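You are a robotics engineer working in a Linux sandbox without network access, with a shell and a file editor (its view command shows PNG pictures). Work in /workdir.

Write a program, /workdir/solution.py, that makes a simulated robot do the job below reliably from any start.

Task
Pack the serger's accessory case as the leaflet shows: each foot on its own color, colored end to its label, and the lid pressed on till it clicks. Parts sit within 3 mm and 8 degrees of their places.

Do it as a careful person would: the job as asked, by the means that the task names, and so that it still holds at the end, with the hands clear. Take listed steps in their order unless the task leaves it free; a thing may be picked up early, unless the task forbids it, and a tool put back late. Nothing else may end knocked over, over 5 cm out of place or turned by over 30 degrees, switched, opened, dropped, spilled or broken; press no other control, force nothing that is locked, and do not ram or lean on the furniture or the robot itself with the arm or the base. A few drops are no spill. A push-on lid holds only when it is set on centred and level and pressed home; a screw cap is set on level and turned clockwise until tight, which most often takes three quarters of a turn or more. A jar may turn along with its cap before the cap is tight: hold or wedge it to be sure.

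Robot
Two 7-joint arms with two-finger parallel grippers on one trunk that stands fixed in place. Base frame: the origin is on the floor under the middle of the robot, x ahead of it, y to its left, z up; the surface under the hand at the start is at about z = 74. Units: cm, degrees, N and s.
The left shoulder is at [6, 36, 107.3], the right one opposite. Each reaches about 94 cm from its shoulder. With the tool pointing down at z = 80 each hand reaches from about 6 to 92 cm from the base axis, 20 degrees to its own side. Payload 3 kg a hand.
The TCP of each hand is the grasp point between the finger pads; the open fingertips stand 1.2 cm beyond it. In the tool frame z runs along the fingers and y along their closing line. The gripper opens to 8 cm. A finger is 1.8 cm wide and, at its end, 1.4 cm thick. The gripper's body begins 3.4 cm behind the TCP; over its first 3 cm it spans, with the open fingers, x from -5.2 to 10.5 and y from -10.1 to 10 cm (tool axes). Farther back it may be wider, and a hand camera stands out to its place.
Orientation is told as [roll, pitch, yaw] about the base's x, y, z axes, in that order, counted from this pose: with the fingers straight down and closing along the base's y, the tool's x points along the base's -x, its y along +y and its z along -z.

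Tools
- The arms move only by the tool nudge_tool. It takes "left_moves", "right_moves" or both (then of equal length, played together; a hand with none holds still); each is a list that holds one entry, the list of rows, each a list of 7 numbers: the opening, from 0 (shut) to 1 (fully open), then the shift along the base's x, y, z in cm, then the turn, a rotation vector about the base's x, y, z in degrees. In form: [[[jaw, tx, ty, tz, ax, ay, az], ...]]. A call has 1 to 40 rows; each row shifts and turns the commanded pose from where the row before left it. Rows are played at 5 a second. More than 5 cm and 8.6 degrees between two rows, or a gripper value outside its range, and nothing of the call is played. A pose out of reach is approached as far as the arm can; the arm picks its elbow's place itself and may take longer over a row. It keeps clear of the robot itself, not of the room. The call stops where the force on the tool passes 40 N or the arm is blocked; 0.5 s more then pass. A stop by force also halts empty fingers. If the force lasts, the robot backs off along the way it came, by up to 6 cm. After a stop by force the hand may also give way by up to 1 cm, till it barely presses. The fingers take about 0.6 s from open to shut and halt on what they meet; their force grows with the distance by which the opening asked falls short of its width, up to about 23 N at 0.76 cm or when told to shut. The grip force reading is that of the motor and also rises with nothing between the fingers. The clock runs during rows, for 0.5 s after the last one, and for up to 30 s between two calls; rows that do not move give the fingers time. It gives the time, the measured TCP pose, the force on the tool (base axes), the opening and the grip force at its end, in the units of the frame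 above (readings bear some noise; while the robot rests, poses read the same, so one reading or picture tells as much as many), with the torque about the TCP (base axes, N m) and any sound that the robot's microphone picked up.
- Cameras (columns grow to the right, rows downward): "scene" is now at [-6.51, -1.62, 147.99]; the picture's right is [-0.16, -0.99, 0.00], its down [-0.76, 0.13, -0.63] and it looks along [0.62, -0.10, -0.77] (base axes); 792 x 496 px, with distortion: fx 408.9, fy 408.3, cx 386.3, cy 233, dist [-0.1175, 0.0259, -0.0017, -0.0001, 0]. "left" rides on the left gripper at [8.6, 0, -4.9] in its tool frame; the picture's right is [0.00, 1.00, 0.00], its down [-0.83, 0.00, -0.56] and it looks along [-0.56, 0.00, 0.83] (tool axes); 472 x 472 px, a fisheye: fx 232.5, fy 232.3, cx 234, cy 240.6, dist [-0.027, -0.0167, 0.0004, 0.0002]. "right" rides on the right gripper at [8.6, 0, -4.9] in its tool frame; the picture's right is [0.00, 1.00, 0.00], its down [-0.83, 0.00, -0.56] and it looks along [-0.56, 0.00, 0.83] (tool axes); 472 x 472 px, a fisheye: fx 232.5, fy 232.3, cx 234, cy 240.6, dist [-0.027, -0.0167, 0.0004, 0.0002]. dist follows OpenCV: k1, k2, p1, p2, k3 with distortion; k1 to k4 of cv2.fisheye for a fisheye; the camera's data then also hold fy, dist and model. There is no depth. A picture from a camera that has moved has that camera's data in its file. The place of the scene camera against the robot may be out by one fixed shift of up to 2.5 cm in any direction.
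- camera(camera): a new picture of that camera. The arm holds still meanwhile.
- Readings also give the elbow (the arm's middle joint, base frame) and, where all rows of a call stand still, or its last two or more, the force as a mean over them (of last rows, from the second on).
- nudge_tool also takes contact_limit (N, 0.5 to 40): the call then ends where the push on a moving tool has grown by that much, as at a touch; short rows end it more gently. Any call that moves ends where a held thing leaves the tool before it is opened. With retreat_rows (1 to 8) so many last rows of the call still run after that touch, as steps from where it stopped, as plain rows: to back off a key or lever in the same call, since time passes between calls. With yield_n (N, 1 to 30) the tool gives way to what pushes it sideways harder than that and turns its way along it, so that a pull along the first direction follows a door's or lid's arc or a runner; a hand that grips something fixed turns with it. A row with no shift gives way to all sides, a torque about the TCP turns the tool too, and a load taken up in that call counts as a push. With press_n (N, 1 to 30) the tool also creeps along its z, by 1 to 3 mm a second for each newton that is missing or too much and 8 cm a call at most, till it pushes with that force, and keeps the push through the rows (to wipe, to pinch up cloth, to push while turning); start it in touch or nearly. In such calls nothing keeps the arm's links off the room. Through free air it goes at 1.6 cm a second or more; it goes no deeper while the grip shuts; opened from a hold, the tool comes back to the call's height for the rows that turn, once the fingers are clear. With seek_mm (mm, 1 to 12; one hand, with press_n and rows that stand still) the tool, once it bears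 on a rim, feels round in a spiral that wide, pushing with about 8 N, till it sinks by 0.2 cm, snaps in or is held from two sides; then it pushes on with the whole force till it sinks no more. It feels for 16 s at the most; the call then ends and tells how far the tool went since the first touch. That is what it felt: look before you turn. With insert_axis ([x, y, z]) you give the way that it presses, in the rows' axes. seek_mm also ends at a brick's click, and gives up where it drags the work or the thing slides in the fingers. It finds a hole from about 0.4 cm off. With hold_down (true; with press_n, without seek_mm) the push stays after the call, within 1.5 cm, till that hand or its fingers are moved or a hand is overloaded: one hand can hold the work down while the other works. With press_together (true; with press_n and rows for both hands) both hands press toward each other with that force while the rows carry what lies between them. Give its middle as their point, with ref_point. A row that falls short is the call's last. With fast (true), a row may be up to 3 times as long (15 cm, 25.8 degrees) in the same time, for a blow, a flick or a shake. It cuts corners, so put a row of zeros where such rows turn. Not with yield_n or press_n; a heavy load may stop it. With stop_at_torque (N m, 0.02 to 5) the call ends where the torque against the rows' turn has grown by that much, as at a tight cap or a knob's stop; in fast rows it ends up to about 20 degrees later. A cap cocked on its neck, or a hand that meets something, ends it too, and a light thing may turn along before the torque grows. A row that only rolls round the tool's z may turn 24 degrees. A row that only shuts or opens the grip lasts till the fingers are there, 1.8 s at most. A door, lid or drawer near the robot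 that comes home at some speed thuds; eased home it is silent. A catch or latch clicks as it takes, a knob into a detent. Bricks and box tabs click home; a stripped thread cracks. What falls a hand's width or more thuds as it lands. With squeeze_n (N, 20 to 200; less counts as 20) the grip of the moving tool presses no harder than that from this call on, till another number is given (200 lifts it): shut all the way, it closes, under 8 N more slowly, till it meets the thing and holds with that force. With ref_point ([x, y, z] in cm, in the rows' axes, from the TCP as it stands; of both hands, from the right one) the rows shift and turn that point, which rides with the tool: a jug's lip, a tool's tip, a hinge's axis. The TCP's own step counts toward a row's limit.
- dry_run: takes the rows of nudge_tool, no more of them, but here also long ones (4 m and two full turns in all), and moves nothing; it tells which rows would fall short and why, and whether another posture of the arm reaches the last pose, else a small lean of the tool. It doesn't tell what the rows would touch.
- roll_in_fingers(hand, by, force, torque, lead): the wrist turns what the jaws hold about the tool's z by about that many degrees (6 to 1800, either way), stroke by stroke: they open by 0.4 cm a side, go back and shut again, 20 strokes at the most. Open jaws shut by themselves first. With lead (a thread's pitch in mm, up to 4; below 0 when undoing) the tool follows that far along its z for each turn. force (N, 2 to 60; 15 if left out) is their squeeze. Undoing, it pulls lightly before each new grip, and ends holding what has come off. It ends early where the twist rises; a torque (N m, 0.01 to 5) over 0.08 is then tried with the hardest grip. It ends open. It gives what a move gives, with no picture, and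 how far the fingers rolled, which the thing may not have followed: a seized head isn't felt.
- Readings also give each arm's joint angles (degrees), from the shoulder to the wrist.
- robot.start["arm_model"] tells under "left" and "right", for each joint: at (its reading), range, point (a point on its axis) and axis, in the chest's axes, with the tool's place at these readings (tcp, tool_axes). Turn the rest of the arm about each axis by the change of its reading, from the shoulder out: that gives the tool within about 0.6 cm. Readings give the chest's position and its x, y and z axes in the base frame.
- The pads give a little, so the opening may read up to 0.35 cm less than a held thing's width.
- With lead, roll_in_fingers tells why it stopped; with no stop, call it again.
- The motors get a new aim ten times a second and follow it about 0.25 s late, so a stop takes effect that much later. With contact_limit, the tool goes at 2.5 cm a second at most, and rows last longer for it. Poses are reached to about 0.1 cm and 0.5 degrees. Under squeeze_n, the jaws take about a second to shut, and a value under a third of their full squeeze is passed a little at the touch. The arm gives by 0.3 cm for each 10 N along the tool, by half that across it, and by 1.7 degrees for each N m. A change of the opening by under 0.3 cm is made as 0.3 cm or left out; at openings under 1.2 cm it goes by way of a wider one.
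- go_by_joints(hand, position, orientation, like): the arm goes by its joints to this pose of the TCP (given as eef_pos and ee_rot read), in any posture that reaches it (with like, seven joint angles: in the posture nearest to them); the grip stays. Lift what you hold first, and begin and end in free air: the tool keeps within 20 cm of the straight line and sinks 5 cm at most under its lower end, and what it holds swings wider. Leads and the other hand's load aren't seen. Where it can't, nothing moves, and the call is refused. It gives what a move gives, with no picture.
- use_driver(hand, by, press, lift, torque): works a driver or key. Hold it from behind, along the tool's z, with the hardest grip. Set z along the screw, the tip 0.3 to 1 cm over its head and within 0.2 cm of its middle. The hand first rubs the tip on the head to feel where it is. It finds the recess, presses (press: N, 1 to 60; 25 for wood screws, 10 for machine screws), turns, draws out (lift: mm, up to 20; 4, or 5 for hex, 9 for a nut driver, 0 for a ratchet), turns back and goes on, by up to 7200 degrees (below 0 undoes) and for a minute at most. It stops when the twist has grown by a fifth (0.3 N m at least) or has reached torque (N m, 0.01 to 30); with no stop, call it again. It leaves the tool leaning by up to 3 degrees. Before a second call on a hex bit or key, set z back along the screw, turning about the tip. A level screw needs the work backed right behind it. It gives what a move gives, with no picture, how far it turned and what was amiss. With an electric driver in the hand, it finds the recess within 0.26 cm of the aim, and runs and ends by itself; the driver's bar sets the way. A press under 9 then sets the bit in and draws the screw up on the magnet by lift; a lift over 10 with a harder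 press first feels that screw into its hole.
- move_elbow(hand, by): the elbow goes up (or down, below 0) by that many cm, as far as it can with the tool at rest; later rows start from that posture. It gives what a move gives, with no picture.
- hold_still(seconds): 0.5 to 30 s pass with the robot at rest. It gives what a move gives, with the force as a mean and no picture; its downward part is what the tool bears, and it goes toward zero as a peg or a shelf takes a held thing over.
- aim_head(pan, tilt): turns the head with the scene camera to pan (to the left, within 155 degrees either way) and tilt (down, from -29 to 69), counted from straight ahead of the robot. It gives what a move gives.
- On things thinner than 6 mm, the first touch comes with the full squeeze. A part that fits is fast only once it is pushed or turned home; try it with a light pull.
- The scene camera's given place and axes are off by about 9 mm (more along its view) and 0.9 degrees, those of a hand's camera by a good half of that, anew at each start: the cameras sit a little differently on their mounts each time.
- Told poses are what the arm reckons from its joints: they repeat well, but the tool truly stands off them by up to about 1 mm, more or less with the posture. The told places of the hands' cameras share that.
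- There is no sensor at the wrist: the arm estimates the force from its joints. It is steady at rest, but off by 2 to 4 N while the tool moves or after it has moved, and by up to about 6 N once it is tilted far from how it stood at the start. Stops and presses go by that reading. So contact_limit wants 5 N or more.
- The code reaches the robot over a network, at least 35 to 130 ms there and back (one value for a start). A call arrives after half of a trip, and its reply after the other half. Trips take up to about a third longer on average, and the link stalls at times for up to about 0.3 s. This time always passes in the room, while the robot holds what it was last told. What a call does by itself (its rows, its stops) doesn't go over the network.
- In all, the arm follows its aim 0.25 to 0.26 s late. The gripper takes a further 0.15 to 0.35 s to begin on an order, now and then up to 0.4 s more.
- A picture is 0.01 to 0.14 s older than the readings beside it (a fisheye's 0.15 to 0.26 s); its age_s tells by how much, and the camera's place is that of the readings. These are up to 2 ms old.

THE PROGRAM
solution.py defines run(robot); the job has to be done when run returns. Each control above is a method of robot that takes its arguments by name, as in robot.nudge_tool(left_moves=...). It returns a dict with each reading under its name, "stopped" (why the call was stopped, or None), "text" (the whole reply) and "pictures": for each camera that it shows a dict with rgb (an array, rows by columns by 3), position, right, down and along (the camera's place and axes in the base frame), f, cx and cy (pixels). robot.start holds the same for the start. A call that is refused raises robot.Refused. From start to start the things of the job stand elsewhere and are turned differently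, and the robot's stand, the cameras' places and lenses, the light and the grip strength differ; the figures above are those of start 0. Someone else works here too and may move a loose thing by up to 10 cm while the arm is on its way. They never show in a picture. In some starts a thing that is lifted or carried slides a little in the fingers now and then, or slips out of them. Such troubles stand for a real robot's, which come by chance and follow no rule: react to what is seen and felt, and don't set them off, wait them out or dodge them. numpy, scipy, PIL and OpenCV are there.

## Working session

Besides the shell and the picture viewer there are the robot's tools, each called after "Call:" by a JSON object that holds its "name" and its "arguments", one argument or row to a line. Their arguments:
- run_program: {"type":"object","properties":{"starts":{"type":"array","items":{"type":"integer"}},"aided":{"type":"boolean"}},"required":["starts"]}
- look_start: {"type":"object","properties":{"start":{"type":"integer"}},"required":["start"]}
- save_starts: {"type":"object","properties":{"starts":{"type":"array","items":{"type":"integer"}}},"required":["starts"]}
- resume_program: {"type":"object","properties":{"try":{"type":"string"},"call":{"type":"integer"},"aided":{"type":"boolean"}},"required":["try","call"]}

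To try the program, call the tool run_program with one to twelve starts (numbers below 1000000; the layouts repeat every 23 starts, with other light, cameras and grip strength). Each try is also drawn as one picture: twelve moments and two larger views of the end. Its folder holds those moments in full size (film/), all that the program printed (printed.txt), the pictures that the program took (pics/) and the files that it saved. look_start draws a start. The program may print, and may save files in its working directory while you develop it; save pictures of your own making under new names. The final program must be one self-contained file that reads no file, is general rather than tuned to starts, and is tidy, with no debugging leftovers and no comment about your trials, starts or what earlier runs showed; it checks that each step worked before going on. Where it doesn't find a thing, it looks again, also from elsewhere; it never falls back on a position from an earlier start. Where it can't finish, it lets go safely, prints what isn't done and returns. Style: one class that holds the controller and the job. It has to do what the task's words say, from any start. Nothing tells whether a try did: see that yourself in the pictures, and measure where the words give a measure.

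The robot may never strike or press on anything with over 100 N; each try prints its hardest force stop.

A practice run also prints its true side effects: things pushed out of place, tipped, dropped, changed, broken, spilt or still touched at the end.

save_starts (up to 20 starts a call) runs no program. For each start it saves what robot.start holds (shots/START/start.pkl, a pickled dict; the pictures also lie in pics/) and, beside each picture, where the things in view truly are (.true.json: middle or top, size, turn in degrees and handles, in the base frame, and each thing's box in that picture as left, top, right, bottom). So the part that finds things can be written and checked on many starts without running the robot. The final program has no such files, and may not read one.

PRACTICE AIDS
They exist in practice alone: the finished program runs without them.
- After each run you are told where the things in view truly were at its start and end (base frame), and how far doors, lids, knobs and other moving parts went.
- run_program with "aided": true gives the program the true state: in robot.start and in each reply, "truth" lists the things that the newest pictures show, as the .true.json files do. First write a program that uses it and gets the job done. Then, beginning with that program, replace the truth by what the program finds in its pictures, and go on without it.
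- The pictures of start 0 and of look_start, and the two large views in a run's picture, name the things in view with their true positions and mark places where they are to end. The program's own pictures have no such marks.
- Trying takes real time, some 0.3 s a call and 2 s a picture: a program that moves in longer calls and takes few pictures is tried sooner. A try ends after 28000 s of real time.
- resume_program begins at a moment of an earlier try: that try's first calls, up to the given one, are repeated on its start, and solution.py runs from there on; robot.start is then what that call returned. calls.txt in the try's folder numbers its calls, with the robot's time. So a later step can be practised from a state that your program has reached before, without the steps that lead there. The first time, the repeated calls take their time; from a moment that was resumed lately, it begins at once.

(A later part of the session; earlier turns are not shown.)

```bash
cd /workdir; cat src/d_planning.py
```

```text
# ---------------------------------------------------------------------------------------------- planning

SIDES = {'left': 1, 'right': -1}
PITCH_RANGE = (-27, 45)
HOVER = 3.2
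APPROACH = 5.0


def shoulder(hand):
    return np.array([6, 36 * SIDES[hand], 107.3])


def upright(yaw, pitch=0.0, roll=0.0, place=(0, 0, 0)):
    """Tool poses with the fingers down: rolled, then pitched about their closing line. Pitch lifts the camera."""
    turns = [pose_of(turn=np.multiply.outer(amount, axis)) for amount, axis in ((yaw, Z), (roll, X), (pitch + 180, Y))]
    return pose_of(place) @ turns[0] @ turns[1] @ turns[2]


def posture(hand, tools):
    """The arm's stretch from shoulder to wrist and its bearing, the tool's swing from upright and the sideways part of
    that, the wrist's bend, and its twist from the middle of its range."""
    axis = tools[..., :3, 2]
    arm = tools[..., :3, 3] - 20.7 * axis - shoulder(hand)
    wrist = arm - 8.8 * unit(arm - (arm * axis).sum(-1, keepdims=True) * axis)
    stretch, outward, swing = norm(wrist, axis=-1), unit(arm * (1, 1, 0)), turn_between(-Z, axis)
    slope = np.arcsin(unit(wrist)[..., 2:]) - np.arccos(np.minimum(stretch / 78.6 + 6.07 / stretch, 1))[..., None] - 0.21
    yaw = heading(-(pose_of(turn=-swing) @ tools)[..., :3, 0])
    return Record(stretch=stretch, bearing=heading(arm), swing=swing, lean=abs((swing * outward).sum(-1)),
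                  bend=angle(outward * np.cos(slope) + Z * np.sin(slope), axis),
                  twist=((yaw - heading(arm)) * SIDES[hand] + 225) % 360 - 180)


def strain(hand, tools, longest=71.0):
    """A cost for coming near the arm's limits; infinite beyond them."""
    arm = posture(hand, tools)
    spare = 164 - abs(arm.twist)
    cost = (0.3 * np.maximum(arm.stretch - 68, 0) + 0.15 * np.maximum(31 - arm.stretch, 0)
            + 0.025 * np.maximum(45 - spare + arm.lean * 30 / np.maximum(arm.bend, 20), 0)
            + 0.04 * np.maximum(25 - arm.bend, 0))
    within = (arm.stretch > 24) & (arm.stretch < longest) & (spare > 8) & (tools[..., 1, 3] * SIDES[hand] > -26)
    return np.where(within, cost, np.inf)


def between(hand, start, goal):
    """Tool poses, a row apart, on the straight way to the goal. The wrist turns the way that it can."""
    first, last = posture(hand, start), posture(hand, goal)

    def poses(count):
        shares = np.linspace(0, 1, count + 1)
        swung = pose_of(start[:3, 3] + np.outer(shares, goal[:3, 3] - start[:3, 3]),
                        first.swing + np.outer(shares, last.swing - first.swing))
        twists = first.twist + shares * (last.twist - first.twist)
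        return swung @ upright(posture(hand, swung @ upright(0.0)).bearing + (twists - 45) * SIDES[hand])

    trial = poses(20)
    shifts, turns = change(trial[:-1], trial[1:])
    return poses(int(20 * max(norm(shifts, axis=1).max() / 4.4, norm(turns, axis=1).max() / 8)) + 1)[1:]


def room(points, obstacles):
    """For each set of points: how far it stays from the table and the obstacles, up to 2 cm."""
    gaps = np.minimum(points[..., 2] - TABLE_TOP, 2)
    low, high = points.min((0, 1)) - 2, points.max((0, 1)) + 2
    for model, pose in obstacles:
        corners = carry(pose, model.corners)
        if (corners.max(0) > low).all() and (corners.min(0) < high).all():
            near = ((points > corners.min(0) - 2) & (points < corners.max(0) + 2)).all(-1)
            gaps[near] = np.minimum(gaps[near], clearance(model, pose, points[near]))
    return gaps.min(-1)


def finger_points(tools, openings):
    side = FINGER.edges + np.multiply.outer(np.broadcast_to(openings, len(tools)) / 2, Y)[:, None]
    return carry(tools, np.concatenate([side, side * (1, -1, 1)], 1))


def hand_room(tools, openings, obstacles):
    """The room round the hand; its body needs more of it than the fingers do."""
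    return np.minimum(room(finger_points(tools, openings), obstacles), room(carry(tools, HAND.edges), obstacles) - 0.4)


def tightness(gaps, least, ample):
    return np.where(gaps < least, np.inf, np.maximum(ample - gaps, 0) / ample)


def best_first(costs, *penalties):
    """Indices from the lowest cost up. The penalties take long to reckon, so they are added a batch at a time."""
    order = np.argsort(costs)[:np.isfinite(costs).sum()]
    for start in range(0, len(order), 150):
        chosen = order[start:start + 150]
        totals = costs[chosen]
        for penalty in penalties:
            if len(chosen):
                totals = totals + penalty(chosen)
                chosen, totals = chosen[np.isfinite(totals)], totals[np.isfinite(totals)]
        yield from chosen[np.argsort(totals)]


def route(hand, start, goal, opening, load, obstacles):
    """A path with room all along it: straight if it can be, else over the top. None if there is none."""
    def gaps(tools):
        spare = hand_room(tools, opening, obstacles)
        if load:
            spare = np.minimum(spare, room(carry(tools @ load.held, load.thing.model.edges[::3]), obstacles))
        return spare

    ends = gaps(np.array([start, goal]))
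    detours = [[]] + [[moved(end, (-back, 0, max(start[2, 3], goal[2, 3]) + rise - end[2, 3])) for end in (start, goal)]
                      for back, rise in sorted(product((0, 6, 14), (0, 2, 5, 9, 15)), key=sum)]
    for detour in detours:
        corners = [start, *detour, goal]
        legs = [between(hand, a, b) for a, b in zip(corners, corners[1:])]
        path = np.concatenate([poses for leg in legs for poses in (leg, leg[-1:])])
        halfway = moved(path[:-1], *[part / 2 for part in change(path[:-1], path[1:])])
        checked = np.concatenate([path, halfway])
        needed = np.min([ends[i] - 0.1 + norm(checked[:, :3, 3] - end[:3, 3], axis=1) / 5
                         for i, end in enumerate((start, goal))], 0)
        if posture(hand, checked).stretch.max() < 71.8 and (gaps(checked) > np.minimum(needed, 1.2)).all():
            return path
    return None


def outlook(hand, tool, point, distance, opening, obstacles):
    """A tool pose, not far from the present one, from which the camera looks down on a point; None if there is none."""
    twist, pitch, bend, extra = combinations(range(-135, 136, 15), (0, -20, 15, 30), (-24, -12, 0, 10), (0, 3, 7))
    tools = upright(heading(point - shoulder(hand)) + (twist - 45) * SIDES[hand], pitch)
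    sights = (tools @ MOUNT @ pose_of(turn=np.outer(-bend, X)))[:, :3, 2]
    tools = moved(tools, point - sights * (distance + extra)[:, None] - (tools @ MOUNT)[:, :3, 3])
    costs = (strain(hand, tools) + abs(twist - posture(hand, tool).twist) / 200 + abs(twist - 45) / 400 + abs(pitch) / 60
             + np.maximum(angle(sights, -Z) - 22, 0) / 15 + abs(bend + 12) / 80 + extra / 6)
    return next((tools[i] for i in best_first(costs, lambda chosen: tightness(
        hand_room(tools[chosen], opening, obstacles), 1.2, 1.2))), None)


def backed_off(tools, distance):
    """The tool poses, drawn up as steeply as the pads' plane allows."""
    closing = tools[..., :3, 1]
    return moved(tools, distance * unit(Z - closing * closing[..., 2:]))


def square_grips(thing):
    """Grips across a flat-lying thing that leave the fingertips room to put it into its pocket."""
    side, play, spin, pitch, along = combinations((1, -1), (2.4, 1.2, 0.6), thing.spins, (-20, -10, 0, 10, 20),
                                                  thing.grips[:3])
    none = 0 * side
    return Record(side=side, play=play, spin=spin, pitch=pitch, along=along, axis=np.ones(len(side), int), skew=none,
                  roll=none, shift=none, reach=0.15,
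                  costs=abs(pitch) / 25 + 0.8 * abs(along - thing.grips[0]) + 0.5 / play)


def free_grips(thing, pose, random, count=40000):
    """Grips drawn at random: also by the ends, askew, tilted or off centre."""
    axis = random.choice(np.flatnonzero(abs(pose[2, :3]) < 0.7), count)
    skew, roll, shift = random.uniform(-1, 1, (3, count)) ** 3 * [np.where(axis, 75, 18), [16] * count, [3] * count]
    pitch, play = random.uniform(*PITCH_RANGE, count), random.choice((2.4, 1.2, 0.6), count)
    along = np.where(axis, random.choice(thing.grips, count), 0)
    return Record(side=random.choice((1, -1), count), play=play, spin=0 * play, pitch=pitch, along=along, axis=axis,
                  skew=skew, roll=roll, shift=shift, reach=0.5,
                  costs=(abs(pitch) / 60 + abs(along - thing.grips[0]) / 4 + 0.5 / play + abs(skew) / 25 + abs(roll) / 30
                         + abs(shift) / 3 + 0.6 * (axis == 0)))


def grasps(thing, pose, supports, grips):
    """For each grip: the tool's pose, its opening, and the thing's pose in the fingers once they have turned it square."""
    poses = pose @ pose_of(turn=np.outer(grips.spin, Z))
    across = grips.side[:, None] * poses[np.arange(len(poses)), :3, grips.axis]
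    middle = carry(poses, (np.outer(grips.along, X) + thing.grip_height * Z)[:, None])[:, 0]
    tools = upright(heading(across) - 90 + grips.skew, grips.pitch, grips.roll)
    tools = moved(tools, middle - 0.85 * tools[:, :3, 2] + 0.75 * tools[:, 2, :1] * tools[:, :3, 0])
    lowest = carry(tools, [(-0.9, 0, 1.22), (0.9, 0, 1.22)])[..., 2].min(1)
    tools = moved(tools, np.outer(middle[:, 2] - grips.reach - lowest, Z))

    def span(places):
        points = carry((inv(tools) @ places).astype(np.float32), outline)
        inside = np.where(abs(points[..., 0]) < 1.3, points[..., 1], 0)
        return inside.min(1), inside.max(1)

    outline = np.vstack([thing.model.corners, thing.model.edges]).astype(np.float32)
    outline = outline[outline[:, 2] > thing.grip_height - 0.65]
    outline = outline[np.unique(np.round(outline / (0.4, 0.2, 0.7)), axis=0, return_index=True)[1]]
    squared = pose_of(middle, turn_between(across, tools[:, :3, 1])) @ pose_of(-middle) @ poses
    (low, high), (first, last) = span(poses), span(squared)
    openings = np.minimum(high - low + grips.play + 2 * abs(grips.shift), 8)
    held = pose_of(np.outer(-(first + last) / 2, Y)) @ inv(tools) @ squared
    tools = tools @ pose_of(np.outer((low + high) / 2 + grips.shift, Y))

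    tips = carry(tools, np.stack([np.c_[x + 0 * openings, sign * (openings / 2 + y), 1.22 + 0 * openings]
                                  for x, y, sign in product((-1.1, 1.1), (-0.2, 1.6), (-1, 1))], 1))
    raised = np.maximum(0.2 - (tips[..., 2] - ground_under(supports, tips)).min(1), 0)
    lifts = pose_of(np.outer(raised, Z))
    costs = grips.costs + 4 * abs(across[:, 2] - tools[:, 2, 1]) + np.where(raised < 0.55, 3 * raised, np.inf)
    return Record(tools=lifts @ tools, openings=openings, widths=last - first, held=inv(lifts @ tools) @ tools @ held,
                  sweeping=abs(grips.skew) / 10 + abs(grips.shift) > 0.5, costs=costs)


def levelling_pitch(held):
    """The pitch of the tool that brings a held thing nearest to upright, and how far off that leaves it."""
    up = held[..., :3, 2]
    pitch = np.clip(np.degrees(np.arctan2(up[..., 0], -up[..., 2])), *PITCH_RANGE)
    return pitch, angle((upright(0.0, pitch) @ held)[..., :3, 2], Z)


def pick_penalties(thing, pose, options, obstacles):
    """Costs for a lack of room on the way down to a grasp, and for what the thing sweeps as the fingers move it."""
    def descent(distance):
        return lambda chosen: tightness(hand_room(backed_off(options.tools[chosen], distance), options.openings[chosen],
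                                                  [*obstacles, (thing.model, pose)]), 0.08, 0.4) / 2

    def sweep(chosen):
        points = thing.model.edges[::3]
        before = room(carry(pose[None], points) + 0.4 * Z, obstacles)
        after = room(carry(options.tools[chosen] @ options.held[chosen], points) + 0.4 * Z, obstacles)
        return np.where(options.sweeping[chosen] & (after < np.minimum(before, 0.1) - 0.1), np.inf, 0)

    return [descent(0), sweep, descent(1), descent(2.5), descent(APPROACH)]


def resting_place(hand, thing, held, opening, origin, seat, supports, obstacles):
    """A tool pose that sets a held thing down as upright as it can, on a free level place from which it can be seated."""
    x, y, yaw = combinations(range(40, 80, 3), range(-28, 37, 4), range(0, 360, 20))
    tools = upright(yaw, levelling_pitch(held)[0] + 0 * yaw)
    tools = moved(tools, np.c_[x, y, TABLE_TOP + 0 * x] - (tools @ held)[:, :3, 3])
    rests = pose_of((tools @ held)[:, :3, 3], np.outer(heading((tools @ held)[:, :3, 0]), Z))
    grips = upright(np.array([0.0, 180.0]), place=Z * (thing.grip_height + 1))
    onward = np.min([strain(other, rests @ grip, 69) + np.minimum(strain(other, seat @ grip), 4)
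                     for other in SIDES for grip in grips], 0)
    costs = (strain(hand, tools) + 2 * np.minimum(onward, 5) + np.maximum(abs(x - 54) - 10, 0) / 20
             + np.hypot(x - origin[0], y - origin[1]) / 60 + angle(rests[:, :3, 0], seat[:3, 0]) / 200)
    margin = thing.model.high[:2] + np.clip(13 - thing.model.high[:2].max(), 0, 3)
    plot = np.array([(*(margin * shares), 0) for shares in product(np.linspace(-1, 1, 7), repeat=2)])

    def free_and_level(chosen):
        points = carry(rests[chosen], plot)
        ground = ground_under(supports, points)
        lowest = np.minimum(carry(tools[chosen] @ held, thing.model.corners)[..., 2].min(1) - 0.1,
                            finger_points(tools[chosen], opening)[..., 2].min(1) - 0.25)
        tools[chosen, 2, 3] += ground.max(1) - lowest
        points[..., 2] = ground + 1
        usable = (np.ptp(ground, axis=1) == 0) & (ground.max(1) < TABLE_TOP + 1) & (points[..., 0].min(1) > 32)
        return np.where(usable, tightness(room(points, obstacles), 0.8, 0.8), np.inf)

    def roomy(chosen):
        later = np.min([room(carry(rests[chosen] @ grip, HAND.edges), obstacles) for grip in grips], 0)
        return tightness(hand_room(tools[chosen], opening, obstacles), 0.1, 0.2) + tightness(later, 1, 2)

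    return next((tools[i] for i in best_first(costs, free_and_level, roomy)), None)


def plans(thing, pose, flat, seat, supports, obstacles, active, tool, random):
    """Plans to take a thing to its seat, best first; then plans to put it where that will be possible."""
    for direct in (True, False, False, False)[not flat:]:
        options = grasps(thing, pose, supports, square_grips(thing) if direct else free_grips(thing, pose, random))
        count, goals = len(options.costs), seat @ inv(options.held)
        costs = np.concatenate([options.costs + strain(hand, options.tools, 71.0 if direct else 71.6)
                                + (strain(hand, goals, 70.3) if direct else levelling_pitch(options.held)[1] / 8)
                                + (angle(options.tools[:, :3, 0], tool[:3, 0]) / 400 if hand == active else 0.8)
                                for hand in SIDES])
        penalties = pick_penalties(thing, pose, options, obstacles)
        if direct:
            penalties.append(lambda chosen: tightness(hand_room(moved(goals[chosen], 0.3 * Z), options.widths[chosen] + 0.3,
                                                                obstacles), -0.1, 0.3))
        ranked = best_first(costs, *[lambda chosen, penalty=penalty: penalty(chosen % count) for penalty in penalties])
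        for i in islice(ranked, 10):
            hand, i = list(SIDES)[i // count], i % count
            goal = goals[i] if direct else resting_place(hand, thing, options.held[i], min(options.widths[i] + 1.5, 8),
                                                         pose[:3, 3], seat, supports, obstacles)
            if goal is not None:
                yield Record(thing=thing, hand=hand, direct=direct, grasp=options.tools[i], opening=options.openings[i],
                             width=options.widths[i], held=options.held[i], goal=goal)
```

```bash
cd /workdir; cat src/e_packer.py
```

```text
# ----------------------------------------------------------------------------------------------- the job

ATTEMPTS = 8
# Roll, pitch and yaw of the views from which a hand's camera is calibrated.
CALIBRATION_VIEWS = [(0, 0, 70), (25, 0, 20), (-22, 0, 20), (0, 22, -40), (0, -18, -80), (0, 0, -140), (0, 0, 0)]
# Places to look at, from the mat's middle, so that all of the work area is seen.
SURVEY = [(15, -30), (-3, -30), (-24, -30), (-24, -8), (15, -8), (15, 14), (15, 38), (-3, 38), (-24, 38), (-24, 14), (-3, 14)]


class Packer:
    """Finds the parts, seats them one by one and presses the lid on. A step that fails raises RuntimeError."""

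    def __init__(self, robot):
        self.robot, self.reading, self.hand = robot, robot.start, 'right'
        self.hands = {}
        for hand in SIDES:
            told = view_of(robot.start['pictures'][hand], MOUNT, USUAL_TINT).tool
            self.hands[hand] = Record(mount=MOUNT, tint=USUAL_TINT, opening=8.0, aim=told,
                                      offset=told[:3, 3] - robot.start[hand + '_eef_pos'])
        self.mat = self.case = self.leaflet = self.load = None
        self.poses, self.packed = {}, []
        self.random = np.random.default_rng(0)

    # What is known

    @property
    def arm(self):
        return self.hands[self.hand]

    def tool(self):
        turn = Rotation.from_euler('xyz', self.reading[self.hand + '_ee_rot'], degrees=True).as_rotvec(degrees=True)
        return pose_of(self.reading[self.hand + '_eef_pos'] + self.arm.offset, turn) @ upright(0.0)

    def width(self):
        return self.reading[self.hand + '_grip_width']

    def push(self):
        return self.reading.get(self.hand + '_mean force', self.reading[self.hand + '_wrist_force'])[2]

    def supports(self):
        return [(MAT, self.mat), (CASE_BLOCK, self.case)]

    def others(self, thing=None):
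        """The models and poses of the parts and the lid, except for one of them."""
        poses = {**self.poses, **{name: self.case @ THINGS[name].seat for name in self.packed}}
        return [(THINGS[name].model, pose) for name, pose in poses.items() if THINGS[name] is not thing]

    def obstacles(self, thing=None):
        if self.mat is None:
            return []
        leaflet = (LEAFLET_ROW, self.mat) if self.leaflet is None else (LEAFLET, self.leaflet)
        return [*self.supports(), (SURROUNDS, self.mat), leaflet, *self.others(thing)]

    def cleared(self, view, thing=None):
        """The view without what is known to be something other than this thing."""
        leaflet = [] if self.leaflet is None else [(LEAFLET, self.leaflet)]
        case = [(CASE_BLOCK, self.case)] if thing is LID else []
        return against_case(screened(view, self.others(thing) + leaflet + case), self.case)

    # Moving

    def rows(self, path):
        shifts, turns = change(np.concatenate([self.arm.aim[None], path[:-1]]), path)
        return {self.hand + '_moves': [np.c_[np.full(len(path), self.arm.opening / 8), shifts, turns].tolist()]}

    def play(self, path, still=0, **options):
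        """Moves along a path and then rests for some rows. Tells whether nothing stopped the hand."""
        path = np.concatenate([path, path[-1:].repeat(still, 0)])
        for start in range(0, len(path), 40):
            self.reading = self.robot.nudge_tool(**self.rows(path[start:start + 40]), **options)
            self.arm.aim = path[:start + 40][-1]
            shift, turn = change(self.arm.aim, self.tool())
            stopped = self.reading['stopped'] or norm(shift) > 2 or norm(turn) > 6
            if stopped:
                self.arm.aim = self.tool()
            if self.load and self.width() < 0.4:
                self.poses[self.load.thing.name], self.load = self.tool() @ self.load.held, None
                raise RuntimeError('it slipped from the fingers')
            if stopped:
                return False
        return True

    def settle(self):
        """In free air: makes up what the joints' friction has left of the way to the aim."""
        goal = self.arm.aim
        for _ in range(3):
            self.arm.aim = self.tool()
            shift, turn = change(self.arm.aim, goal)
            if norm(shift) > 0.05 or norm(turn) > 0.4:
                self.play(goal[None], still=2)

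    def glide(self, goal, still=0, **options):
        return self.play(between(self.hand, self.arm.aim, goal), still, **options)

    def rise(self, height):
        self.glide(backed_off(self.arm.aim, height))

    def travel(self, goal, still=0):
        thing = self.load and self.load.thing
        path = route(self.hand, self.arm.aim, goal, self.arm.opening or self.width(), self.load, self.obstacles(thing))
        if path is None or not self.play(path, still):
            raise RuntimeError('the way is blocked')
        if still:
            self.arm.aim = self.tool()

    def set_jaws(self, opening):
        self.arm.opening = min(opening, 8)
        self.play(self.arm.aim[None])

    def park(self):
        self.travel(upright(0.0, place=(42, 40 * SIDES[self.hand], 102)))

    def use(self, hand):
        if hand != self.hand:
            self.park()
            self.hand = hand

    def can_follow(self, *goals):
        legs = [between(self.hand, a, b) for a, b in zip((self.arm.aim, *goals), goals)]
        try:
            reply = self.robot.dry_run(**self.rows(np.concatenate([leg[(len(leg) - 1) % 5::5] for leg in legs])))
        except self.robot.Refused:
            return False
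        return not any(key.endswith('would fall short') for key in reply)

    # Looking

    def look(self):
        view = view_of(self.robot.camera(camera=self.hand)['pictures'][self.hand], self.arm.mount, self.arm.tint)
        return screened(view, fingers(view.tool, self.width()))

    def look_at(self, point, distance):
        """A view of a point, taken by the hand in use unless the other one has it much easier."""
        nearer = min(SIDES, key=lambda hand: norm(point - shoulder(hand)))
        if not self.load and (norm((point - shoulder(self.hand))[:2]) > 80 or point[1] * SIDES[self.hand] < -18):
            self.use(nearer)
        if not self.load:
            self.arm.opening = 8.0
        goal = outlook(self.hand, self.arm.aim, point, distance + 4 * bool(self.load), 8, self.obstacles())
        if goal is None:
            raise RuntimeError('there is no view of it')
        self.travel(goal, still=1)
        return self.look()

    def get_bearings(self):
        """Finds the case and the mat roughly, from high up with both hands."""
        for forward, height in ((48, 100), (56, 104), (42, 104)):
            views = []
            for hand, side in SIDES.items():
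                self.hand = hand
                self.glide(upright(0.0, place=(forward, 21 * side, height)), still=1)
                views.append(self.look())
            self.case = find_case(views)
            if self.case is not None:
                self.mat = find_mat(views, self.case[:3, 3])
                self.hand = 'left'
                self.park()
                self.hand = 'right'
                return
        raise RuntimeError('the case is not to be seen')

    def calibrate_camera(self):
        """Finds where the camera of the hand in use sits on it, and its colour cast, from views of the case."""
        views, middle, side = [], carry(self.case, Z * 2), SIDES[self.hand]
        back, up = combinations(range(0, 25, 2), range(0, 9, 2))
        shifts = np.outer(back, unit((shoulder(self.hand) - middle) * (1, 1, 0))) + np.outer(up, Z)
        for roll, pitch, yaw in CALIBRATION_VIEWS:
            tool = upright(heading(middle - shoulder(self.hand)) + yaw * side, pitch, roll * side)
            tools = pose_of(shifts + middle - carry(tool @ MOUNT, Z * 21)) @ tool
            usable = np.isfinite(strain(self.hand, tools, 70)) & (hand_room(tools, 8, self.obstacles()) > 1.5)
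            usable &= tools[:, 2, 3] > TABLE_TOP + 9.5
            if usable.any():
                self.travel(tools[np.where(usable, back + up, np.inf).argmin()], still=2)
                views.append(self.look())
        mount, case = calibrate(views, self.arm.mount, self.case)
        if len(views) < 5 or min(sharpness(CASE, case, view) for view in views) < 0.3:
            raise RuntimeError('the views of the case do not agree')
        self.arm.mount, self.arm.tint, self.case = mount, self.arm.tint + tint_of(views, case), case

    def survey(self):
        """Looks over the work area and notes where the mat, the leaflet and all loose things are."""
        places = carry(self.mat, [(x, y, 1) for x, y in SURVEY])
        views = [self.look_at(place, 24) for place in places[::1 if self.hand == 'right' else -1]]
        self.mat = find_mat(views, self.mat[:3, 3])
        self.leaflet = find_leaflet(views, self.mat)
        self.poses = {}
        for thing in sorted(THINGS.values(), key=lambda thing: -thing.model.high[0]):
            if thing.name not in self.packed:
                self.note(thing, spot(thing, [self.cleared(view, thing) for view in views], self.supports()))

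    def note(self, thing, sighting):
        """Keeps a sighting if it is convincing, and tells whether it is."""
        convincing = sighting is not None and sighting.worth > 1.5
        if convincing:
            self.poses[thing.name] = sighting.pose
        return convincing

    def find_case_again(self):
        for distance in (26, 32):
            view = self.look_at(self.case[:3, 3], distance)
            case = find_case([view])
            if case is not None:
                self.case = fit(CASE, case, [screened(view, self.others())], ON_GROUND, reaches=(9, 6, 4, 3, 2))
                return
        raise RuntimeError('the case is not to be seen')

    def hunt(self, thing):
        """Finds a thing again: first round where it last was, then everywhere."""
        last = self.poses.pop(thing.name, None)
        if last is not None:
            view = self.look_at(np.r_[last[:2, 3], TABLE_TOP + 1.5], 24)
            if self.note(thing, spot(thing, [self.cleared(view, thing)], self.supports())):
                return
        self.find_case_again()
        self.survey()
        if thing.name not in self.poses:
            raise RuntimeError('it is not to be seen')

    def sight(self, thing, views):
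        """The thing as seen near its noted place, the newest view first; None if it is not there."""
        views = [self.cleared(view, thing) for view in views]
        mark = carry(self.poses[thing.name], thing.model.skin[thing.model.paint == thing.mark].mean(0))
        near = [place for place, area in patches(views[0], thing.mark, mark[2]) if area > 0.4 and norm(place - mark) < 3.5]
        sighting = locate(thing, near[0] if near else mark, views, self.supports())
        sighting.agreement = agreement(thing.model, sighting.pose, views[:1])
        return sighting if sighting.agreement > 0.05 and self.note(thing, sighting) else None

    def measure_load(self):
        """Measures, in one picture, the case and how the load sits in the fingers. Returns the tool's goal, or None
        if the case is not where it was."""
        view, thing = self.look(), self.load.thing
        loaded = view.tool @ self.load.held
        behind = screened(view, self.others(thing) + [(KNOB if thing is LID else thing.model, loaded)])
        case = fit(CASE, self.case, [behind], (0.5, 0.5, 0.2, 1, 1, 3), reaches=(10, 7, 5, 3, 2, 2))
        if sharpness(CASE, case, behind) < 0.3:
            return None
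        seat = case @ thing.seat
        self.case = pose_of(np.r_[case[:2, 3], self.case[2, 3]], Z * heading(case[:3, 0]))
        loaded = fit(KNOB if thing is LID else thing.model, loaded, [view], (0.2, 0.05, 0.1, 0.3, 1.5, 0.3))
        self.load.held = inv(view.tool) @ loaded
        return pose_of(seat[:3, 3], Z * heading(seat[:3, 0])) @ inv(self.load.held)

    def is_seated(self, thing, view):
        return True

    # Handling

    def choose_plan(self, thing, sighting):
        """The best plan that the arm can follow. Its hand is taken into use."""
        for plan in plans(thing, sighting.pose, sighting.flat or thing is LID, self.case @ thing.seat, self.supports(),
                          self.obstacles(thing), self.hand, self.arm.aim, self.random):
            self.use(plan.hand)
            above = backed_off(plan.grasp, APPROACH)
            if self.can_follow(above, plan.grasp, above, moved(plan.goal, HOVER * Z), plan.goal):
                return plan
        raise RuntimeError('there is no way to grip it')

    def approach(self, thing):
        """Brings a hand over the thing, looking twice on the way. Returns the plan, or None if the thing has gone."""
        views = [self.look_at(carry(self.poses[thing.name], Z * thing.grip_height), 15)]
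        for last in (False, True):
            sighting = self.sight(thing, views)
            if sighting is None:
                return None
            plan = self.choose_plan(thing, sighting)
            self.arm.opening = plan.opening
            self.travel(backed_off(plan.grasp, APPROACH), still=1)
            if not last:
                views.insert(0, self.look())
        return plan

    def pick(self, plan):
        if not self.glide(plan.grasp, still=2, contact_limit=10):
            raise RuntimeError('the fingers met something')
        self.settle()
        held = inv(self.tool()) @ plan.grasp @ plan.held
        held[:3, :3], held[1, 3] = plan.held[:3, :3], plan.held[1, 3]
        self.set_jaws(0)
        if self.width() < 0.6 or plan.direct and abs(self.width() - plan.width) > 0.45:
            self.set_jaws(plan.opening)
            raise RuntimeError('the grip missed')
        self.load = Record(thing=plan.thing, held=held)
        self.rise(APPROACH)

    def let_go(self, play):
        self.poses[self.load.thing.name], self.load = self.tool() @ self.load.held, None
        self.set_jaws(self.width() + play)
        self.rise(APPROACH)

    def set_down(self, goal=None):
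        """Puts the load down on a free place."""
        thing = self.load.thing
        if goal is None:
            goal = resting_place(self.hand, thing, self.load.held, min(self.width() + 1.5, 8), self.arm.aim[:3, 3],
                                 self.case @ thing.seat, self.supports(), self.obstacles(thing))
        if goal is None:
            raise RuntimeError('there is no free place')
        self.travel(moved(goal, HOVER * Z))
        self.glide(goal, contact_limit=8)
        self.let_go(1.5)

    def lower_into_seat(self):
        """Tells whether the load could be lowered to the floor of its seat."""
        thing = self.load.thing
        for _ in range(4):
            self.travel(moved(self.case @ thing.seat @ inv(self.load.held), HOVER * Z), still=3)
            goal = self.measure_load()
            if goal is None:
                self.find_case_again()
                continue
            above = moved(goal, (thing.depth + 0.25) * Z)
            if self.glide(above, still=4, contact_limit=10):
                error = change(self.tool(), above)[0] * (1, 1, 0)
                self.play(moved(above, error)[None], still=3)
                resting = self.push()
                self.play(moved(above, error - np.outer(np.linspace(0, 1, 5)[1:], (thing.depth + 0.2) * Z)), still=2)
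                self.last = (self.tool()[2, 3] - goal[2, 3], self.push() - resting, change(goal, self.tool()))
                if self.tool()[2, 3] - goal[2, 3] < thing.depth / 2:
                    return True
            self.rise(HOVER)
        return False

    def press_home(self):
        """Presses the lid down a little at a time and tells whether it clicked."""
        for _ in range(9):
            moving = self.glide(moved(self.arm.aim, -0.2 * Z))
            if self.reading.get('heard'):
                return True
            if not moving or self.push() > 33:
                break
        return False

    def attempt(self, thing):
        """One go at seating a thing, or at putting it where the next go can."""
        plan = self.approach(thing) if thing.name in self.poses else None
        if plan is None:
            return self.hunt(thing)
        self.pick(plan)
        if not plan.direct:
            return self.set_down(plan.goal)
        if not self.lower_into_seat():
            raise RuntimeError('it does not go into its place')
        clicked = thing is not LID or self.press_home()
        self.glide(moved(self.arm.aim, Z * (self.tool()[2, 3] - self.arm.aim[2, 3])))
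        self.let_go(1.5 if thing is LID else 0.55)
        if clicked and self.is_seated(thing, self.look()):
            self.packed.append(thing.name)

    def recover(self):
        """Gets the hand clear and empty after a step has failed."""
        self.rise(2)
        if self.load:
            self.set_down()

    def persist(self, step, done):
        """Repeats a step till it is done or the attempts are used up. Returns the last trouble."""
        trouble = None
        for _ in range(ATTEMPTS):
            if done():
                return None
            try:
                if trouble:
                    self.recover()
                trouble = None
                step()
            except RuntimeError as error:
                trouble = error
                print('   TROUBLE', error)
        return None if done() else trouble or 'it does not stay in its place'

    def do_job(self):
        self.get_bearings()
        self.calibrate_camera()
        self.use('left')
        self.calibrate_camera()
        self.survey()
        for thing in THINGS.values():
            trouble = self.persist(lambda: self.attempt(thing), lambda: thing.name in self.packed)
            if trouble:
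                print('Not done:', thing.name, trouble)
        self.park()


def run(robot):
    Packer(robot).do_job()
```

```bash
cd /workdir; cat dev/tail.py dev/build.py dev/vis1.py dev/mkexp.py
```

```text
# ---- development tracing
import pickle as _pickle, time as _time, sys as _sys, traceback as _tb
np.set_printoptions(precision=2, suppress=True, linewidth=200)
_LOG, _TRUTH = [], {}
_NAMES = {'lid': 'accessory case lid', 'case': 'accessory case'}


def _true(name):
    return _TRUTH.get(_NAMES.get(name, name))


def _err(thing, pose):
    t = _true(thing.name)
    if not t: return ''
    e = carry(pose, (thing.model.low * (1, 1, 0) + thing.model.high) / 2) - t['centre']
    dy = (heading(pose[:3, 0]) - t['yaw'] - (90 if 'foot' in thing.name else 0) + 180) % 360 - 180
    if len(getattr(thing, 'spins', ())) > 1: dy = (dy + 90) % 180 - 90
    return 'err %s dyaw %.1f tilt %.1f/%d' % (e, 0 if thing.name == 'thimble' else dy, angle(pose[:3, 2], Z), t['tilt'])


class _Robot:
    def __init__(s, r): s.r, s.start, s.Refused, s.n, s.t, s.elbow = r, r.start, r.Refused, 0, 0, 0
    def __getattr__(s, name):
        def call(**kw):
            reply = getattr(s.r, name)(**kw); s.n += 1; s.t = reply.get('time', s.t)
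            if name == 'camera':
                s.picture = reply['pictures']; s.truth = reply.get('truth', [])
                for t in s.truth: _TRUTH[t['name']] = t
            if name == 'nudge_tool':
                s.elbow = max(s.elbow, reply['left_elbow'][1])
                if reply['stopped'] or reply.get('heard') or 'short' in reply['text']:
                    print('      !', s.n, reply['stopped'], reply.get('heard'), [l[:160] for l in reply['text'].split('\n') if 'short' in l])
            if name == 'dry_run' and 'fall short' in reply['text']: print('      dry:', reply['text'][:170])
            return reply
        return call


def _trace(name, after=None):
    inner = getattr(Packer, name)
    def outer(s, *a, **kw):
        t0 = _time.process_time()
        result = inner(s, *a, **kw)
        text = after(s, result, *a, **kw) if after else ''
        if text is not None: print('%4d %5.0fs %s %s %s (%.1fs)' % (s.robot.n, s.robot.t, s.hand[0], name, text, _time.process_time() - t0))
        return result
    setattr(Packer, name, outer)


def _looked(s, view):
    f, names = _sys._getframe(2), []
    while f and len(names) < 3:
        if f.f_code.co_name not in ('outer', '<listcomp>', '<lambda>', 'look_at'): names.append(f.f_code.co_name)
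        f = f.f_back
    _LOG.append(dict(call=s.robot.n, where=names, hand=s.hand, picture=s.robot.picture[s.hand], truth=s.robot.truth, mount=s.arm.mount, tint=s.arm.tint,
                     width=s.width(), case=s.case, mat=s.mat, leaflet=s.leaflet, poses=dict(s.poses), packed=list(s.packed), thing=getattr(s, '_thing', None),
                     held=s.load and s.load.held, joints=s.reading[s.hand + '_joint angles']))


def _planned(s, p, thing, sighting):
    a, b = posture(p.hand, p.grasp), posture(p.hand, p.goal); ax = abs(p.held[1, :3]).argmax()
    return '%s ax%d skew %.0f pitch %.0f roll %.0f open %.1f/%.1f str %.1f tw %.0f -> %s pitch %.0f tw %.0f' % (
        'direct' if p.direct else 'RELOC', ax, min(angle(sighting.pose[:3, ax], p.grasp[:3, 1]), angle(-sighting.pose[:3, ax], p.grasp[:3, 1])) * (thing.name != 'thimble'),
        np.degrees(np.arcsin(p.grasp[2, 0])), np.degrees(np.arcsin(p.grasp[2, 1])), p.opening, p.width, a.stretch, a.twist, (p.goal @ p.held)[:2, 3].round(), np.degrees(np.arcsin(p.goal[2, 0])), b.twist)


def _measured(s, goal):
    if goal is None: return 'CASE LOST'
    d = np.r_[change(np.eye(4), inv(_LOG[-1]['held']) @ s.load.held)]
    return 'held change %s %s; goal %s; case %s' % (d, _err(s.load.thing, s.tool() @ s.load.held), np.r_[change(moved(s.tool(), -HOVER * Z), goal)], _err(EMPTY_CASE, s.case))


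_trace('look', _looked)
_trace('get_bearings', lambda s, r: 'case %s mat %s' % (_err(EMPTY_CASE, s.case) or s.case[:3, 3], s.mat[:3, 3]))
_trace('calibrate_camera', lambda s, r: '%s tint %s %s' % (np.r_[change(MOUNT, s.arm.mount)], s.arm.tint, _err(EMPTY_CASE, s.case)))
_trace('survey', lambda s, r: 'mat %s leaflet %s true %s' % (s.mat[:3, 3], None if s.leaflet is None else carry(s.leaflet, X * 9.65), (_true('accessory case leaflet') or {}).get('centre')))
_trace('note', lambda s, r, thing, g: '%s %s' % (thing.name, g and 'w %.1f ag %.2f flat %d at %s %s' % (g.worth, getattr(g, 'agreement', 0), g.flat, g.pose[:3, 3].round(1), _err(thing, g.pose))))
_trace('sight', lambda s, r, thing, views: None if r else thing.name + ' NOT THERE')
_trace('choose_plan', _planned)
_trace('pick', lambda s, r, p: 'width %.2f/%.2f' % (s.width(), p.width))
_trace('measure_load', _measured)
_trace('lower_into_seat', lambda s, r: '%s %s' % (r, getattr(s, 'last', '')))
_trace('press_home', lambda s, r: '%s push %.1f z %.2f' % (r, s.push(), s.tool()[2, 3]))
_trace('is_seated', lambda s, r, thing, view: '%s %s %s' % (thing.name, r, _err(thing, s.case @ thing.seat)))
for _n in ('hunt', 'find_case_again', 'set_down', 'recover'): _trace(_n)
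_attempt = Packer.attempt
def _named(s, thing):
    s._thing = thing.name
    return _attempt(s, thing)
Packer.attempt = _named


def run(robot):
    r = _Robot(robot)
    try:
        Packer(r).do_job()
    except Exception:
        _tb.print_exc(file=_sys.stdout)
    print('END time %.0f calls %d pictures %d cpu %.0f elbow y %.0f' % (r.t, r.n, len(_LOG), _time.process_time(), r.elbow))
    _pickle.dump(_LOG, open('log.pkl', 'wb'))
import glob,sys
text=''.join(open(f).read() for f in sorted(glob.glob('/workdir/src/[a-e]_*.py')))
if 'final' not in sys.argv: text+=open('/workdir/dev/tail.py').read()
for extra in sys.argv[1:]:
    if extra.endswith('.py'): text+=open(extra).read()
open('/workdir/solution.py','w').write(text); compile(text,'solution.py','exec'); print(len(text.split('\n')),'lines')
exec(open('/workdir/dev/vis0.py').read())
def newview(e):
    v=view_of(e['picture'],e['mount'],e['tint']); rgb=e['picture']['rgb']
    v=screened(v,fingers(v.tool,e['width'])); v.rgb=rgb; return v
NAMES={'lid':'accessory case lid','case':'accessory case'}
def tr(e,name):
    return next((t for t in e['truth'] if t['name']==NAMES.get(name,name)),None)
def others(e,name=None):
    poses={**e['poses'],**{n:e['case']@THINGS[n].seat for n in e['packed']}}
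    return [(THINGS[n].model,p) for n,p in poses.items() if n!=name]
def draw(im,A,view,model,pose,colour=(0,255,255),found=True,reach=2):
    e=find_edges(model,pose,view,reach)
    for p,f in zip(project(view,carry(pose,e.points)),e.found):
        cv2.circle(im,tuple(np.round((A@[*p,1])*8).astype(int)),9,colour,-1,cv2.LINE_AA,3)
        if found: cv2.circle(im,tuple(np.round((A@[*f,1])*8).astype(int)),7,(255,0,255),-1,cv2.LINE_AA,3)
def zoom(view,c,half,size,gain=1.3):
    k=size/(2*half); A=np.array([[k,0,size/2-k*c[0]],[0,k,size/2-k*c[1]]])
    return np.clip(cv2.warpAffine(view.rgb,A,(size,size),flags=cv2.INTER_CUBIC)*float(gain),0,255).astype(np.uint8),A
"""python3 dev/mkexp.py RUN LOOKINDEX body.py : dev build + restored state + experiment(p) in body.py"""
import pickle,sys,base64,subprocess
run,i,body=sys.argv[1],int(sys.argv[2]),sys.argv[3]
L=pickle.load(open(f'/workdir/runs/{run}/log.pkl','rb')); e=dict(L[i]); e.pop('picture')
e['cal']={l['hand']:(l['mount'],l['tint']) for l in L}
open('/workdir/tmp/_state.py','w').write('''
import base64 as _b
_S=_pickle.loads(_b.b64decode(%r))
def restore(robot):
    r=_Robot(robot); p=Packer.__new__(Packer); start=robot.start
    pics={h:r.camera(camera=h)['pictures'][h] for h in SIDES}
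    r.start=dict(start,pictures=pics); Packer.__init__(p,r)
    for h in SIDES:
        p.hands[h].mount,p.hands[h].tint=_S['cal'][h]; p.hands[h].opening=start[h+'_grip_width']
    p.hand=_S['hand']; p.case,p.mat,p.leaflet,p.poses,p.packed=[_S[k] for k in('case','mat','leaflet','poses','packed')]
    if _S['held'] is not None: p.load=Record(thing=THINGS[_S['thing']],held=_S['held']); p.arm.opening=0
    return p
def run(robot):
    try: experiment(restore(robot))
    except Exception: _tb.print_exc(file=_sys.stdout)
    _pickle.dump(_LOG, open('log.pkl', 'wb'))
'''%base64.b64encode(pickle.dumps(e)))
subprocess.run(['python3','/workdir/dev/build.py','/workdir/tmp/_state.py',body]); print('resume at call',e['call']-1)
```

```bash
cd /workdir; cat dev/vis0.py; cat dev/x_hop.py; cat dev/t_plan.py | head -60; ls runs/014_start0 runs/011_start2; ls tmp | head -80
```

```text
import glob,pickle,time,sys
for _f in sorted(glob.glob('/workdir/src/[a-d]_*.py')): exec(compile(open(_f).read(),_f,'exec'))
np.set_printoptions(precision=3,suppress=True,linewidth=170)
def load(run): return pickle.load(open(f'/workdir/runs/{run}/log.pkl','rb'))
def save(n,im): cv2.imwrite('/workdir/tmp/'+n,np.ascontiguousarray(im[:,:,::-1]))
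def grid(ims,n):
    ims=list(ims)
    while len(ims)%n: ims.append(np.zeros_like(ims[0]))
    return np.vstack([np.hstack(ims[i:i+n]) for i in range(0,len(ims),n)])
def tool_pose(r,h):
    p=np.eye(4); p[:3,:3]=Rotation.from_euler('xyz',r[h+'_ee_rot'],degrees=True).as_matrix()@np.diag([-1.,1,-1]); p[:3,3]=r[h+'_eef_pos']; return p
def truth_pose(t): return pose_of([*t['centre'][:2],t['foot_top_z'][0]],[0,0,t['yaw']])
def truths(L):
    T={}
    for l in L:
        for t in l[2]['truth']: T.setdefault(t['name'],t)
    return T
def crop(view,centre,half,size,model=None,pose=None,found=False,gain=1):
    """magnified picture around a point with the model's visible edges"""
    c=project(view,np.array([centre]))[0]; k=size/(2*half)
    A=np.array([[k,0,size/2-k*c[0]],[0,k,size/2-k*c[1]]]); im=cv2.warpAffine(view.rgb,A,(size,size),flags=cv2.INTER_CUBIC)
    im=np.clip(im*float(gain),0,255).astype(np.uint8)
    if model is not None:
        e=find_edges(model,pose,view,2)
        for p,f in zip(project(view,carry(pose,e.points)),e.found):
            cv2.circle(im,tuple(np.round((A@[*p,1])*8).astype(int)),8,(0,255,255),-1,cv2.LINE_AA,3)
            if found: cv2.circle(im,tuple(np.round((A@[*f,1])*8).astype(int)),6,(255,0,255),-1,cv2.LINE_AA,3)
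    return im
RUNS=['009_start%d'%s for s in (1,2,4,6,8,9,12,16,20,22)]
def bounds_report(model,obs,reach=2.5,quiet=False):
    """obs: list of (pose,view). robust shift of each box bound"""
    E=[(find_edges(model,p,v,reach),p,v) for p,v in obs]; out={}
    for i,(mat,rings) in enumerate(model.solids):
        lo,hi=rings.reshape(-1,3).min(0),rings.reshape(-1,3).max(0); line=[]
        for ax in range(3):
            for val in (lo[ax],hi[ax]):
                G=[];S=[];W=[]
                for e,p,v in E:
                    if not len(e.points): continue
                    sel=(abs(e.points[:,ax]-val)<.015)&(e.points>lo-.02).all(1)&(e.points<hi+.02).all(1)
                    if not sel.any(): continue
                    g=edge_gaps(e,p,v); s=(edge_gaps(e,p@pose_of(np.eye(3)[ax]*.01),v)-g)/.01
                    G+=list(g[sel]);S+=list(s[sel]);W+=list(e.weights[sel])
                G,S,W=map(np.array,(G,S,W))
                if len(G)<10 or (W*S*S).sum()<300: line.append('%6.2f (  --- )'%val); continue
                d=0
                for _ in range(20):
                    w=W*W/(1+((G+S*d)/.5)**2); d=-(w*S*G).sum()/(w*S*S).sum()
                line.append('%6.2f (%6.2f)'%(val,val+d)); out[i,ax,val]=val+d
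        if not quiet: print('%-7s'%mat,' '.join(line))
    return out
PART={p.name:p for p in PARTS}
def part_truth(t):
    return pose_of([*t['centre'][:2],t['foot_top_z'][0]],[0,0,t['yaw']+(90 if 'foot' in t['name'] else 0)])
def mounts(): return pickle.load(open('/workdir/tmp/calib.pkl','rb'))
def mkview(r,h,mount,tint=USUAL_TINT):
    v=view_of(r['pictures'][h],mount,tint); v.rgb=r['pictures'][h]['rgb']; v.opening=r[h+'_grip_width']; return v

def experiment(p):
    thing=p.load.thing; held=p.load.held.copy()
    view=p.look(); goal=p.case@thing.seat@inv(held); goal=pose_of(goal[:3,3])@upright(heading(-goal[:3,0]))
    ax,ay=goal[:3,0],goal[:3,1]
    print('goal',goal[:3,3],'ax',ax,'held',held[:3,3])
    for dy in (0,-.15,.15):
      for dx in (0,.1,.2,.3,.4,-.1,-.2,-.3,-.4):
        above=moved(goal,ax*dx+ay*dy+0.8*Z)
        p.glide(above,still=3); rest=p.push(); d0=change(goal,p.tool())
        p.play(moved(p.arm.aim,-np.outer([.25,.5,.65,.8],Z)),still=2)
        d=change(goal,p.tool())[0]
        print('off %4.1f %5.2f above %5.2f %5.2f yaw %4.1f -> x %5.2f y %5.2f z %.2f F %4.1f'%(dx,dy,d0[0]@ax,d0[0]@ay,d0[1][2],d@ax,d@ay,d[2],p.push()-rest),p.reading['left_torque'] if p.hand=='left' else p.reading['right_torque'])
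        p.glide(above)
      p.robot.camera(camera=p.hand); t=_true(thing.name); c=_true('case'); print('    part',t['centre'],t['tilt'],t['yaw'],'case',c['centre'],c['yaw'])
exec(open('/workdir/dev/vis0.py').read())
import json
def layout(s):
    T={}
    for c in ['scene','left','right']:
        for t in json.load(open(f'/workdir/shots/{s}/pics/000_{c}.true.json'))['things']: T[t['name']]=t
    for r in glob.glob(f'/workdir/runs/00[69]_start{s}'): T={**truths(load(r.split('/')[-1])),**T}
    b=T['accessory board']; mat=pose_of([*b['centre'][:2],74],Z*(b['yaw']+90)); case=truth_pose(T['accessory case'])
    lf=T.get('accessory case leaflet')
    leaf=pose_of([*lf['centre'][:2],74],Z*(lf['yaw']+90))@pose_of(X*-9.65) if lf else pose_of((mat[0,3]+18.3,pickle.load(open('/workdir/tmp/leafy.pkl','rb'))[s]+.8,74))
    poses={}
    for p in PARTS+[LID]:
        t=T['accessory case lid' if p is LID else p.name]; yaw=t['yaw']+(90 if 'foot' in p.name else 0); mid=(p.model.low+p.model.high)/2
        a=np.radians(np.arange(0,360,5)) if t['tilt']<60 else np.array([0.])
        P=pose_of(turn=Z*yaw)@pose_of(turn=np.c_[np.cos(a),np.sin(a),0*a]*t['tilt'])
        P=settled(p.model,moved(P,np.array(t['centre'])-P[:,:3,:3]@mid),[(MAT,mat)])
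        poses[p.name]=P[carry(P,mid[None])[:,0,2].argmin()]
    return mat,case,leaf,poses
def describe(pl,pose):
    g=pl.grasp; a=posture(pl.hand,g); b=posture(pl.hand,pl.goal); loc=inv(pose)@g
    ax=abs(pl.held[1,:3]).argmax()
    return '%s %s ax%d skew %.0f pitch %.0f roll %.0f open %.1f/%.1f at %.1f tipz %.2f str %.1f tw %.0f -> %s pitch %.0f str %.1f tw %.0f tilt %.0f'%(pl.hand[0],'direct' if pl.direct else 'RELOC',ax,angle(pl.held[1,ax]*pose[:3,ax],g[:3,1]),np.degrees(np.arcsin(g[2,0])),np.degrees(np.arcsin(g[2,1])),pl.opening,pl.width,loc[0,3],finger_points(g[None],pl.width)[...,2].min()-carry(pose,PART.get(pl.thing.name,LID).model.corners)[:,2].min(),a.stretch,a.twist,(pl.goal@pl.held)[:3,3].round(1),np.degrees(np.arcsin(pl.goal[2,0])),b.stretch,b.twist,angle((pl.goal@pl.held)[:3,2],Z))
if __name__=='__main__':
  for s in map(int,sys.argv[1:]):
    mat,case,leaf,poses=layout(s); hand='left'; print('layout',s); sup=[(MAT,mat),(CASE_BLOCK,case)]
    for p in PARTS+[LID]:
        for attempt in range(3):
            t=time.time()
            obs=[(MAT,mat),(CASE_BLOCK,case),(SURROUNDS,mat),(LEAFLET,leaf@pose_of(X*-0.3))]+[(q.model,poses[q.name]) for q in PARTS+[LID] if q is not p]
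            pose=poses[p.name]; flat=pose[2,2]>.999 and lies_level(p.model,pose,sup)
            pl=next(plans(p,pose,flat or p is LID,case@p.seat,sup,obs,hand,upright(0.),np.random.default_rng(0)),None)
            if pl is None: print('  ',p.name,'NO PLAN',pose[:3,3],heading(pose[:3,0]).round(),'leaf',leaf[:2,3],'%.1fs'%(time.time()-t)); break
            if (not pl.direct and (attempt or pose[2,2]>.999 or pose[2,2]<.5 or abs(pl.grasp[2,0])>.5)) or '-v' in sys.argv or pl.opening-pl.width<1: print('  ',p.name,describe(pl,pose),'%.1fs'%(time.time()-t))
            hand=pl.hand; P=pl.goal@pl.held
            if pl.direct: poses[p.name]=P; break
            poses[p.name]=settled(p.model,pose_of(P[:3,3],Z*heading(P[:3,0]))[None],sup)[0]
        else: print('  ',p.name,'NEVER DIRECT')
runs/011_start2:
calls.txt
film
film.png
log.pkl
pics
printed.txt
solution.py

runs/014_start0:
calls.txt
film
film.png
log.pkl
pics
printed.txt
solution.py
_state.py
a.png
a0.png
a1.png
b.png
c.png
calib.pkl
colours.pkl
deltas.pkl
e.py
leafy.pkl
o0.txt
o1.txt
tab.py
tab2.py
v.py
```

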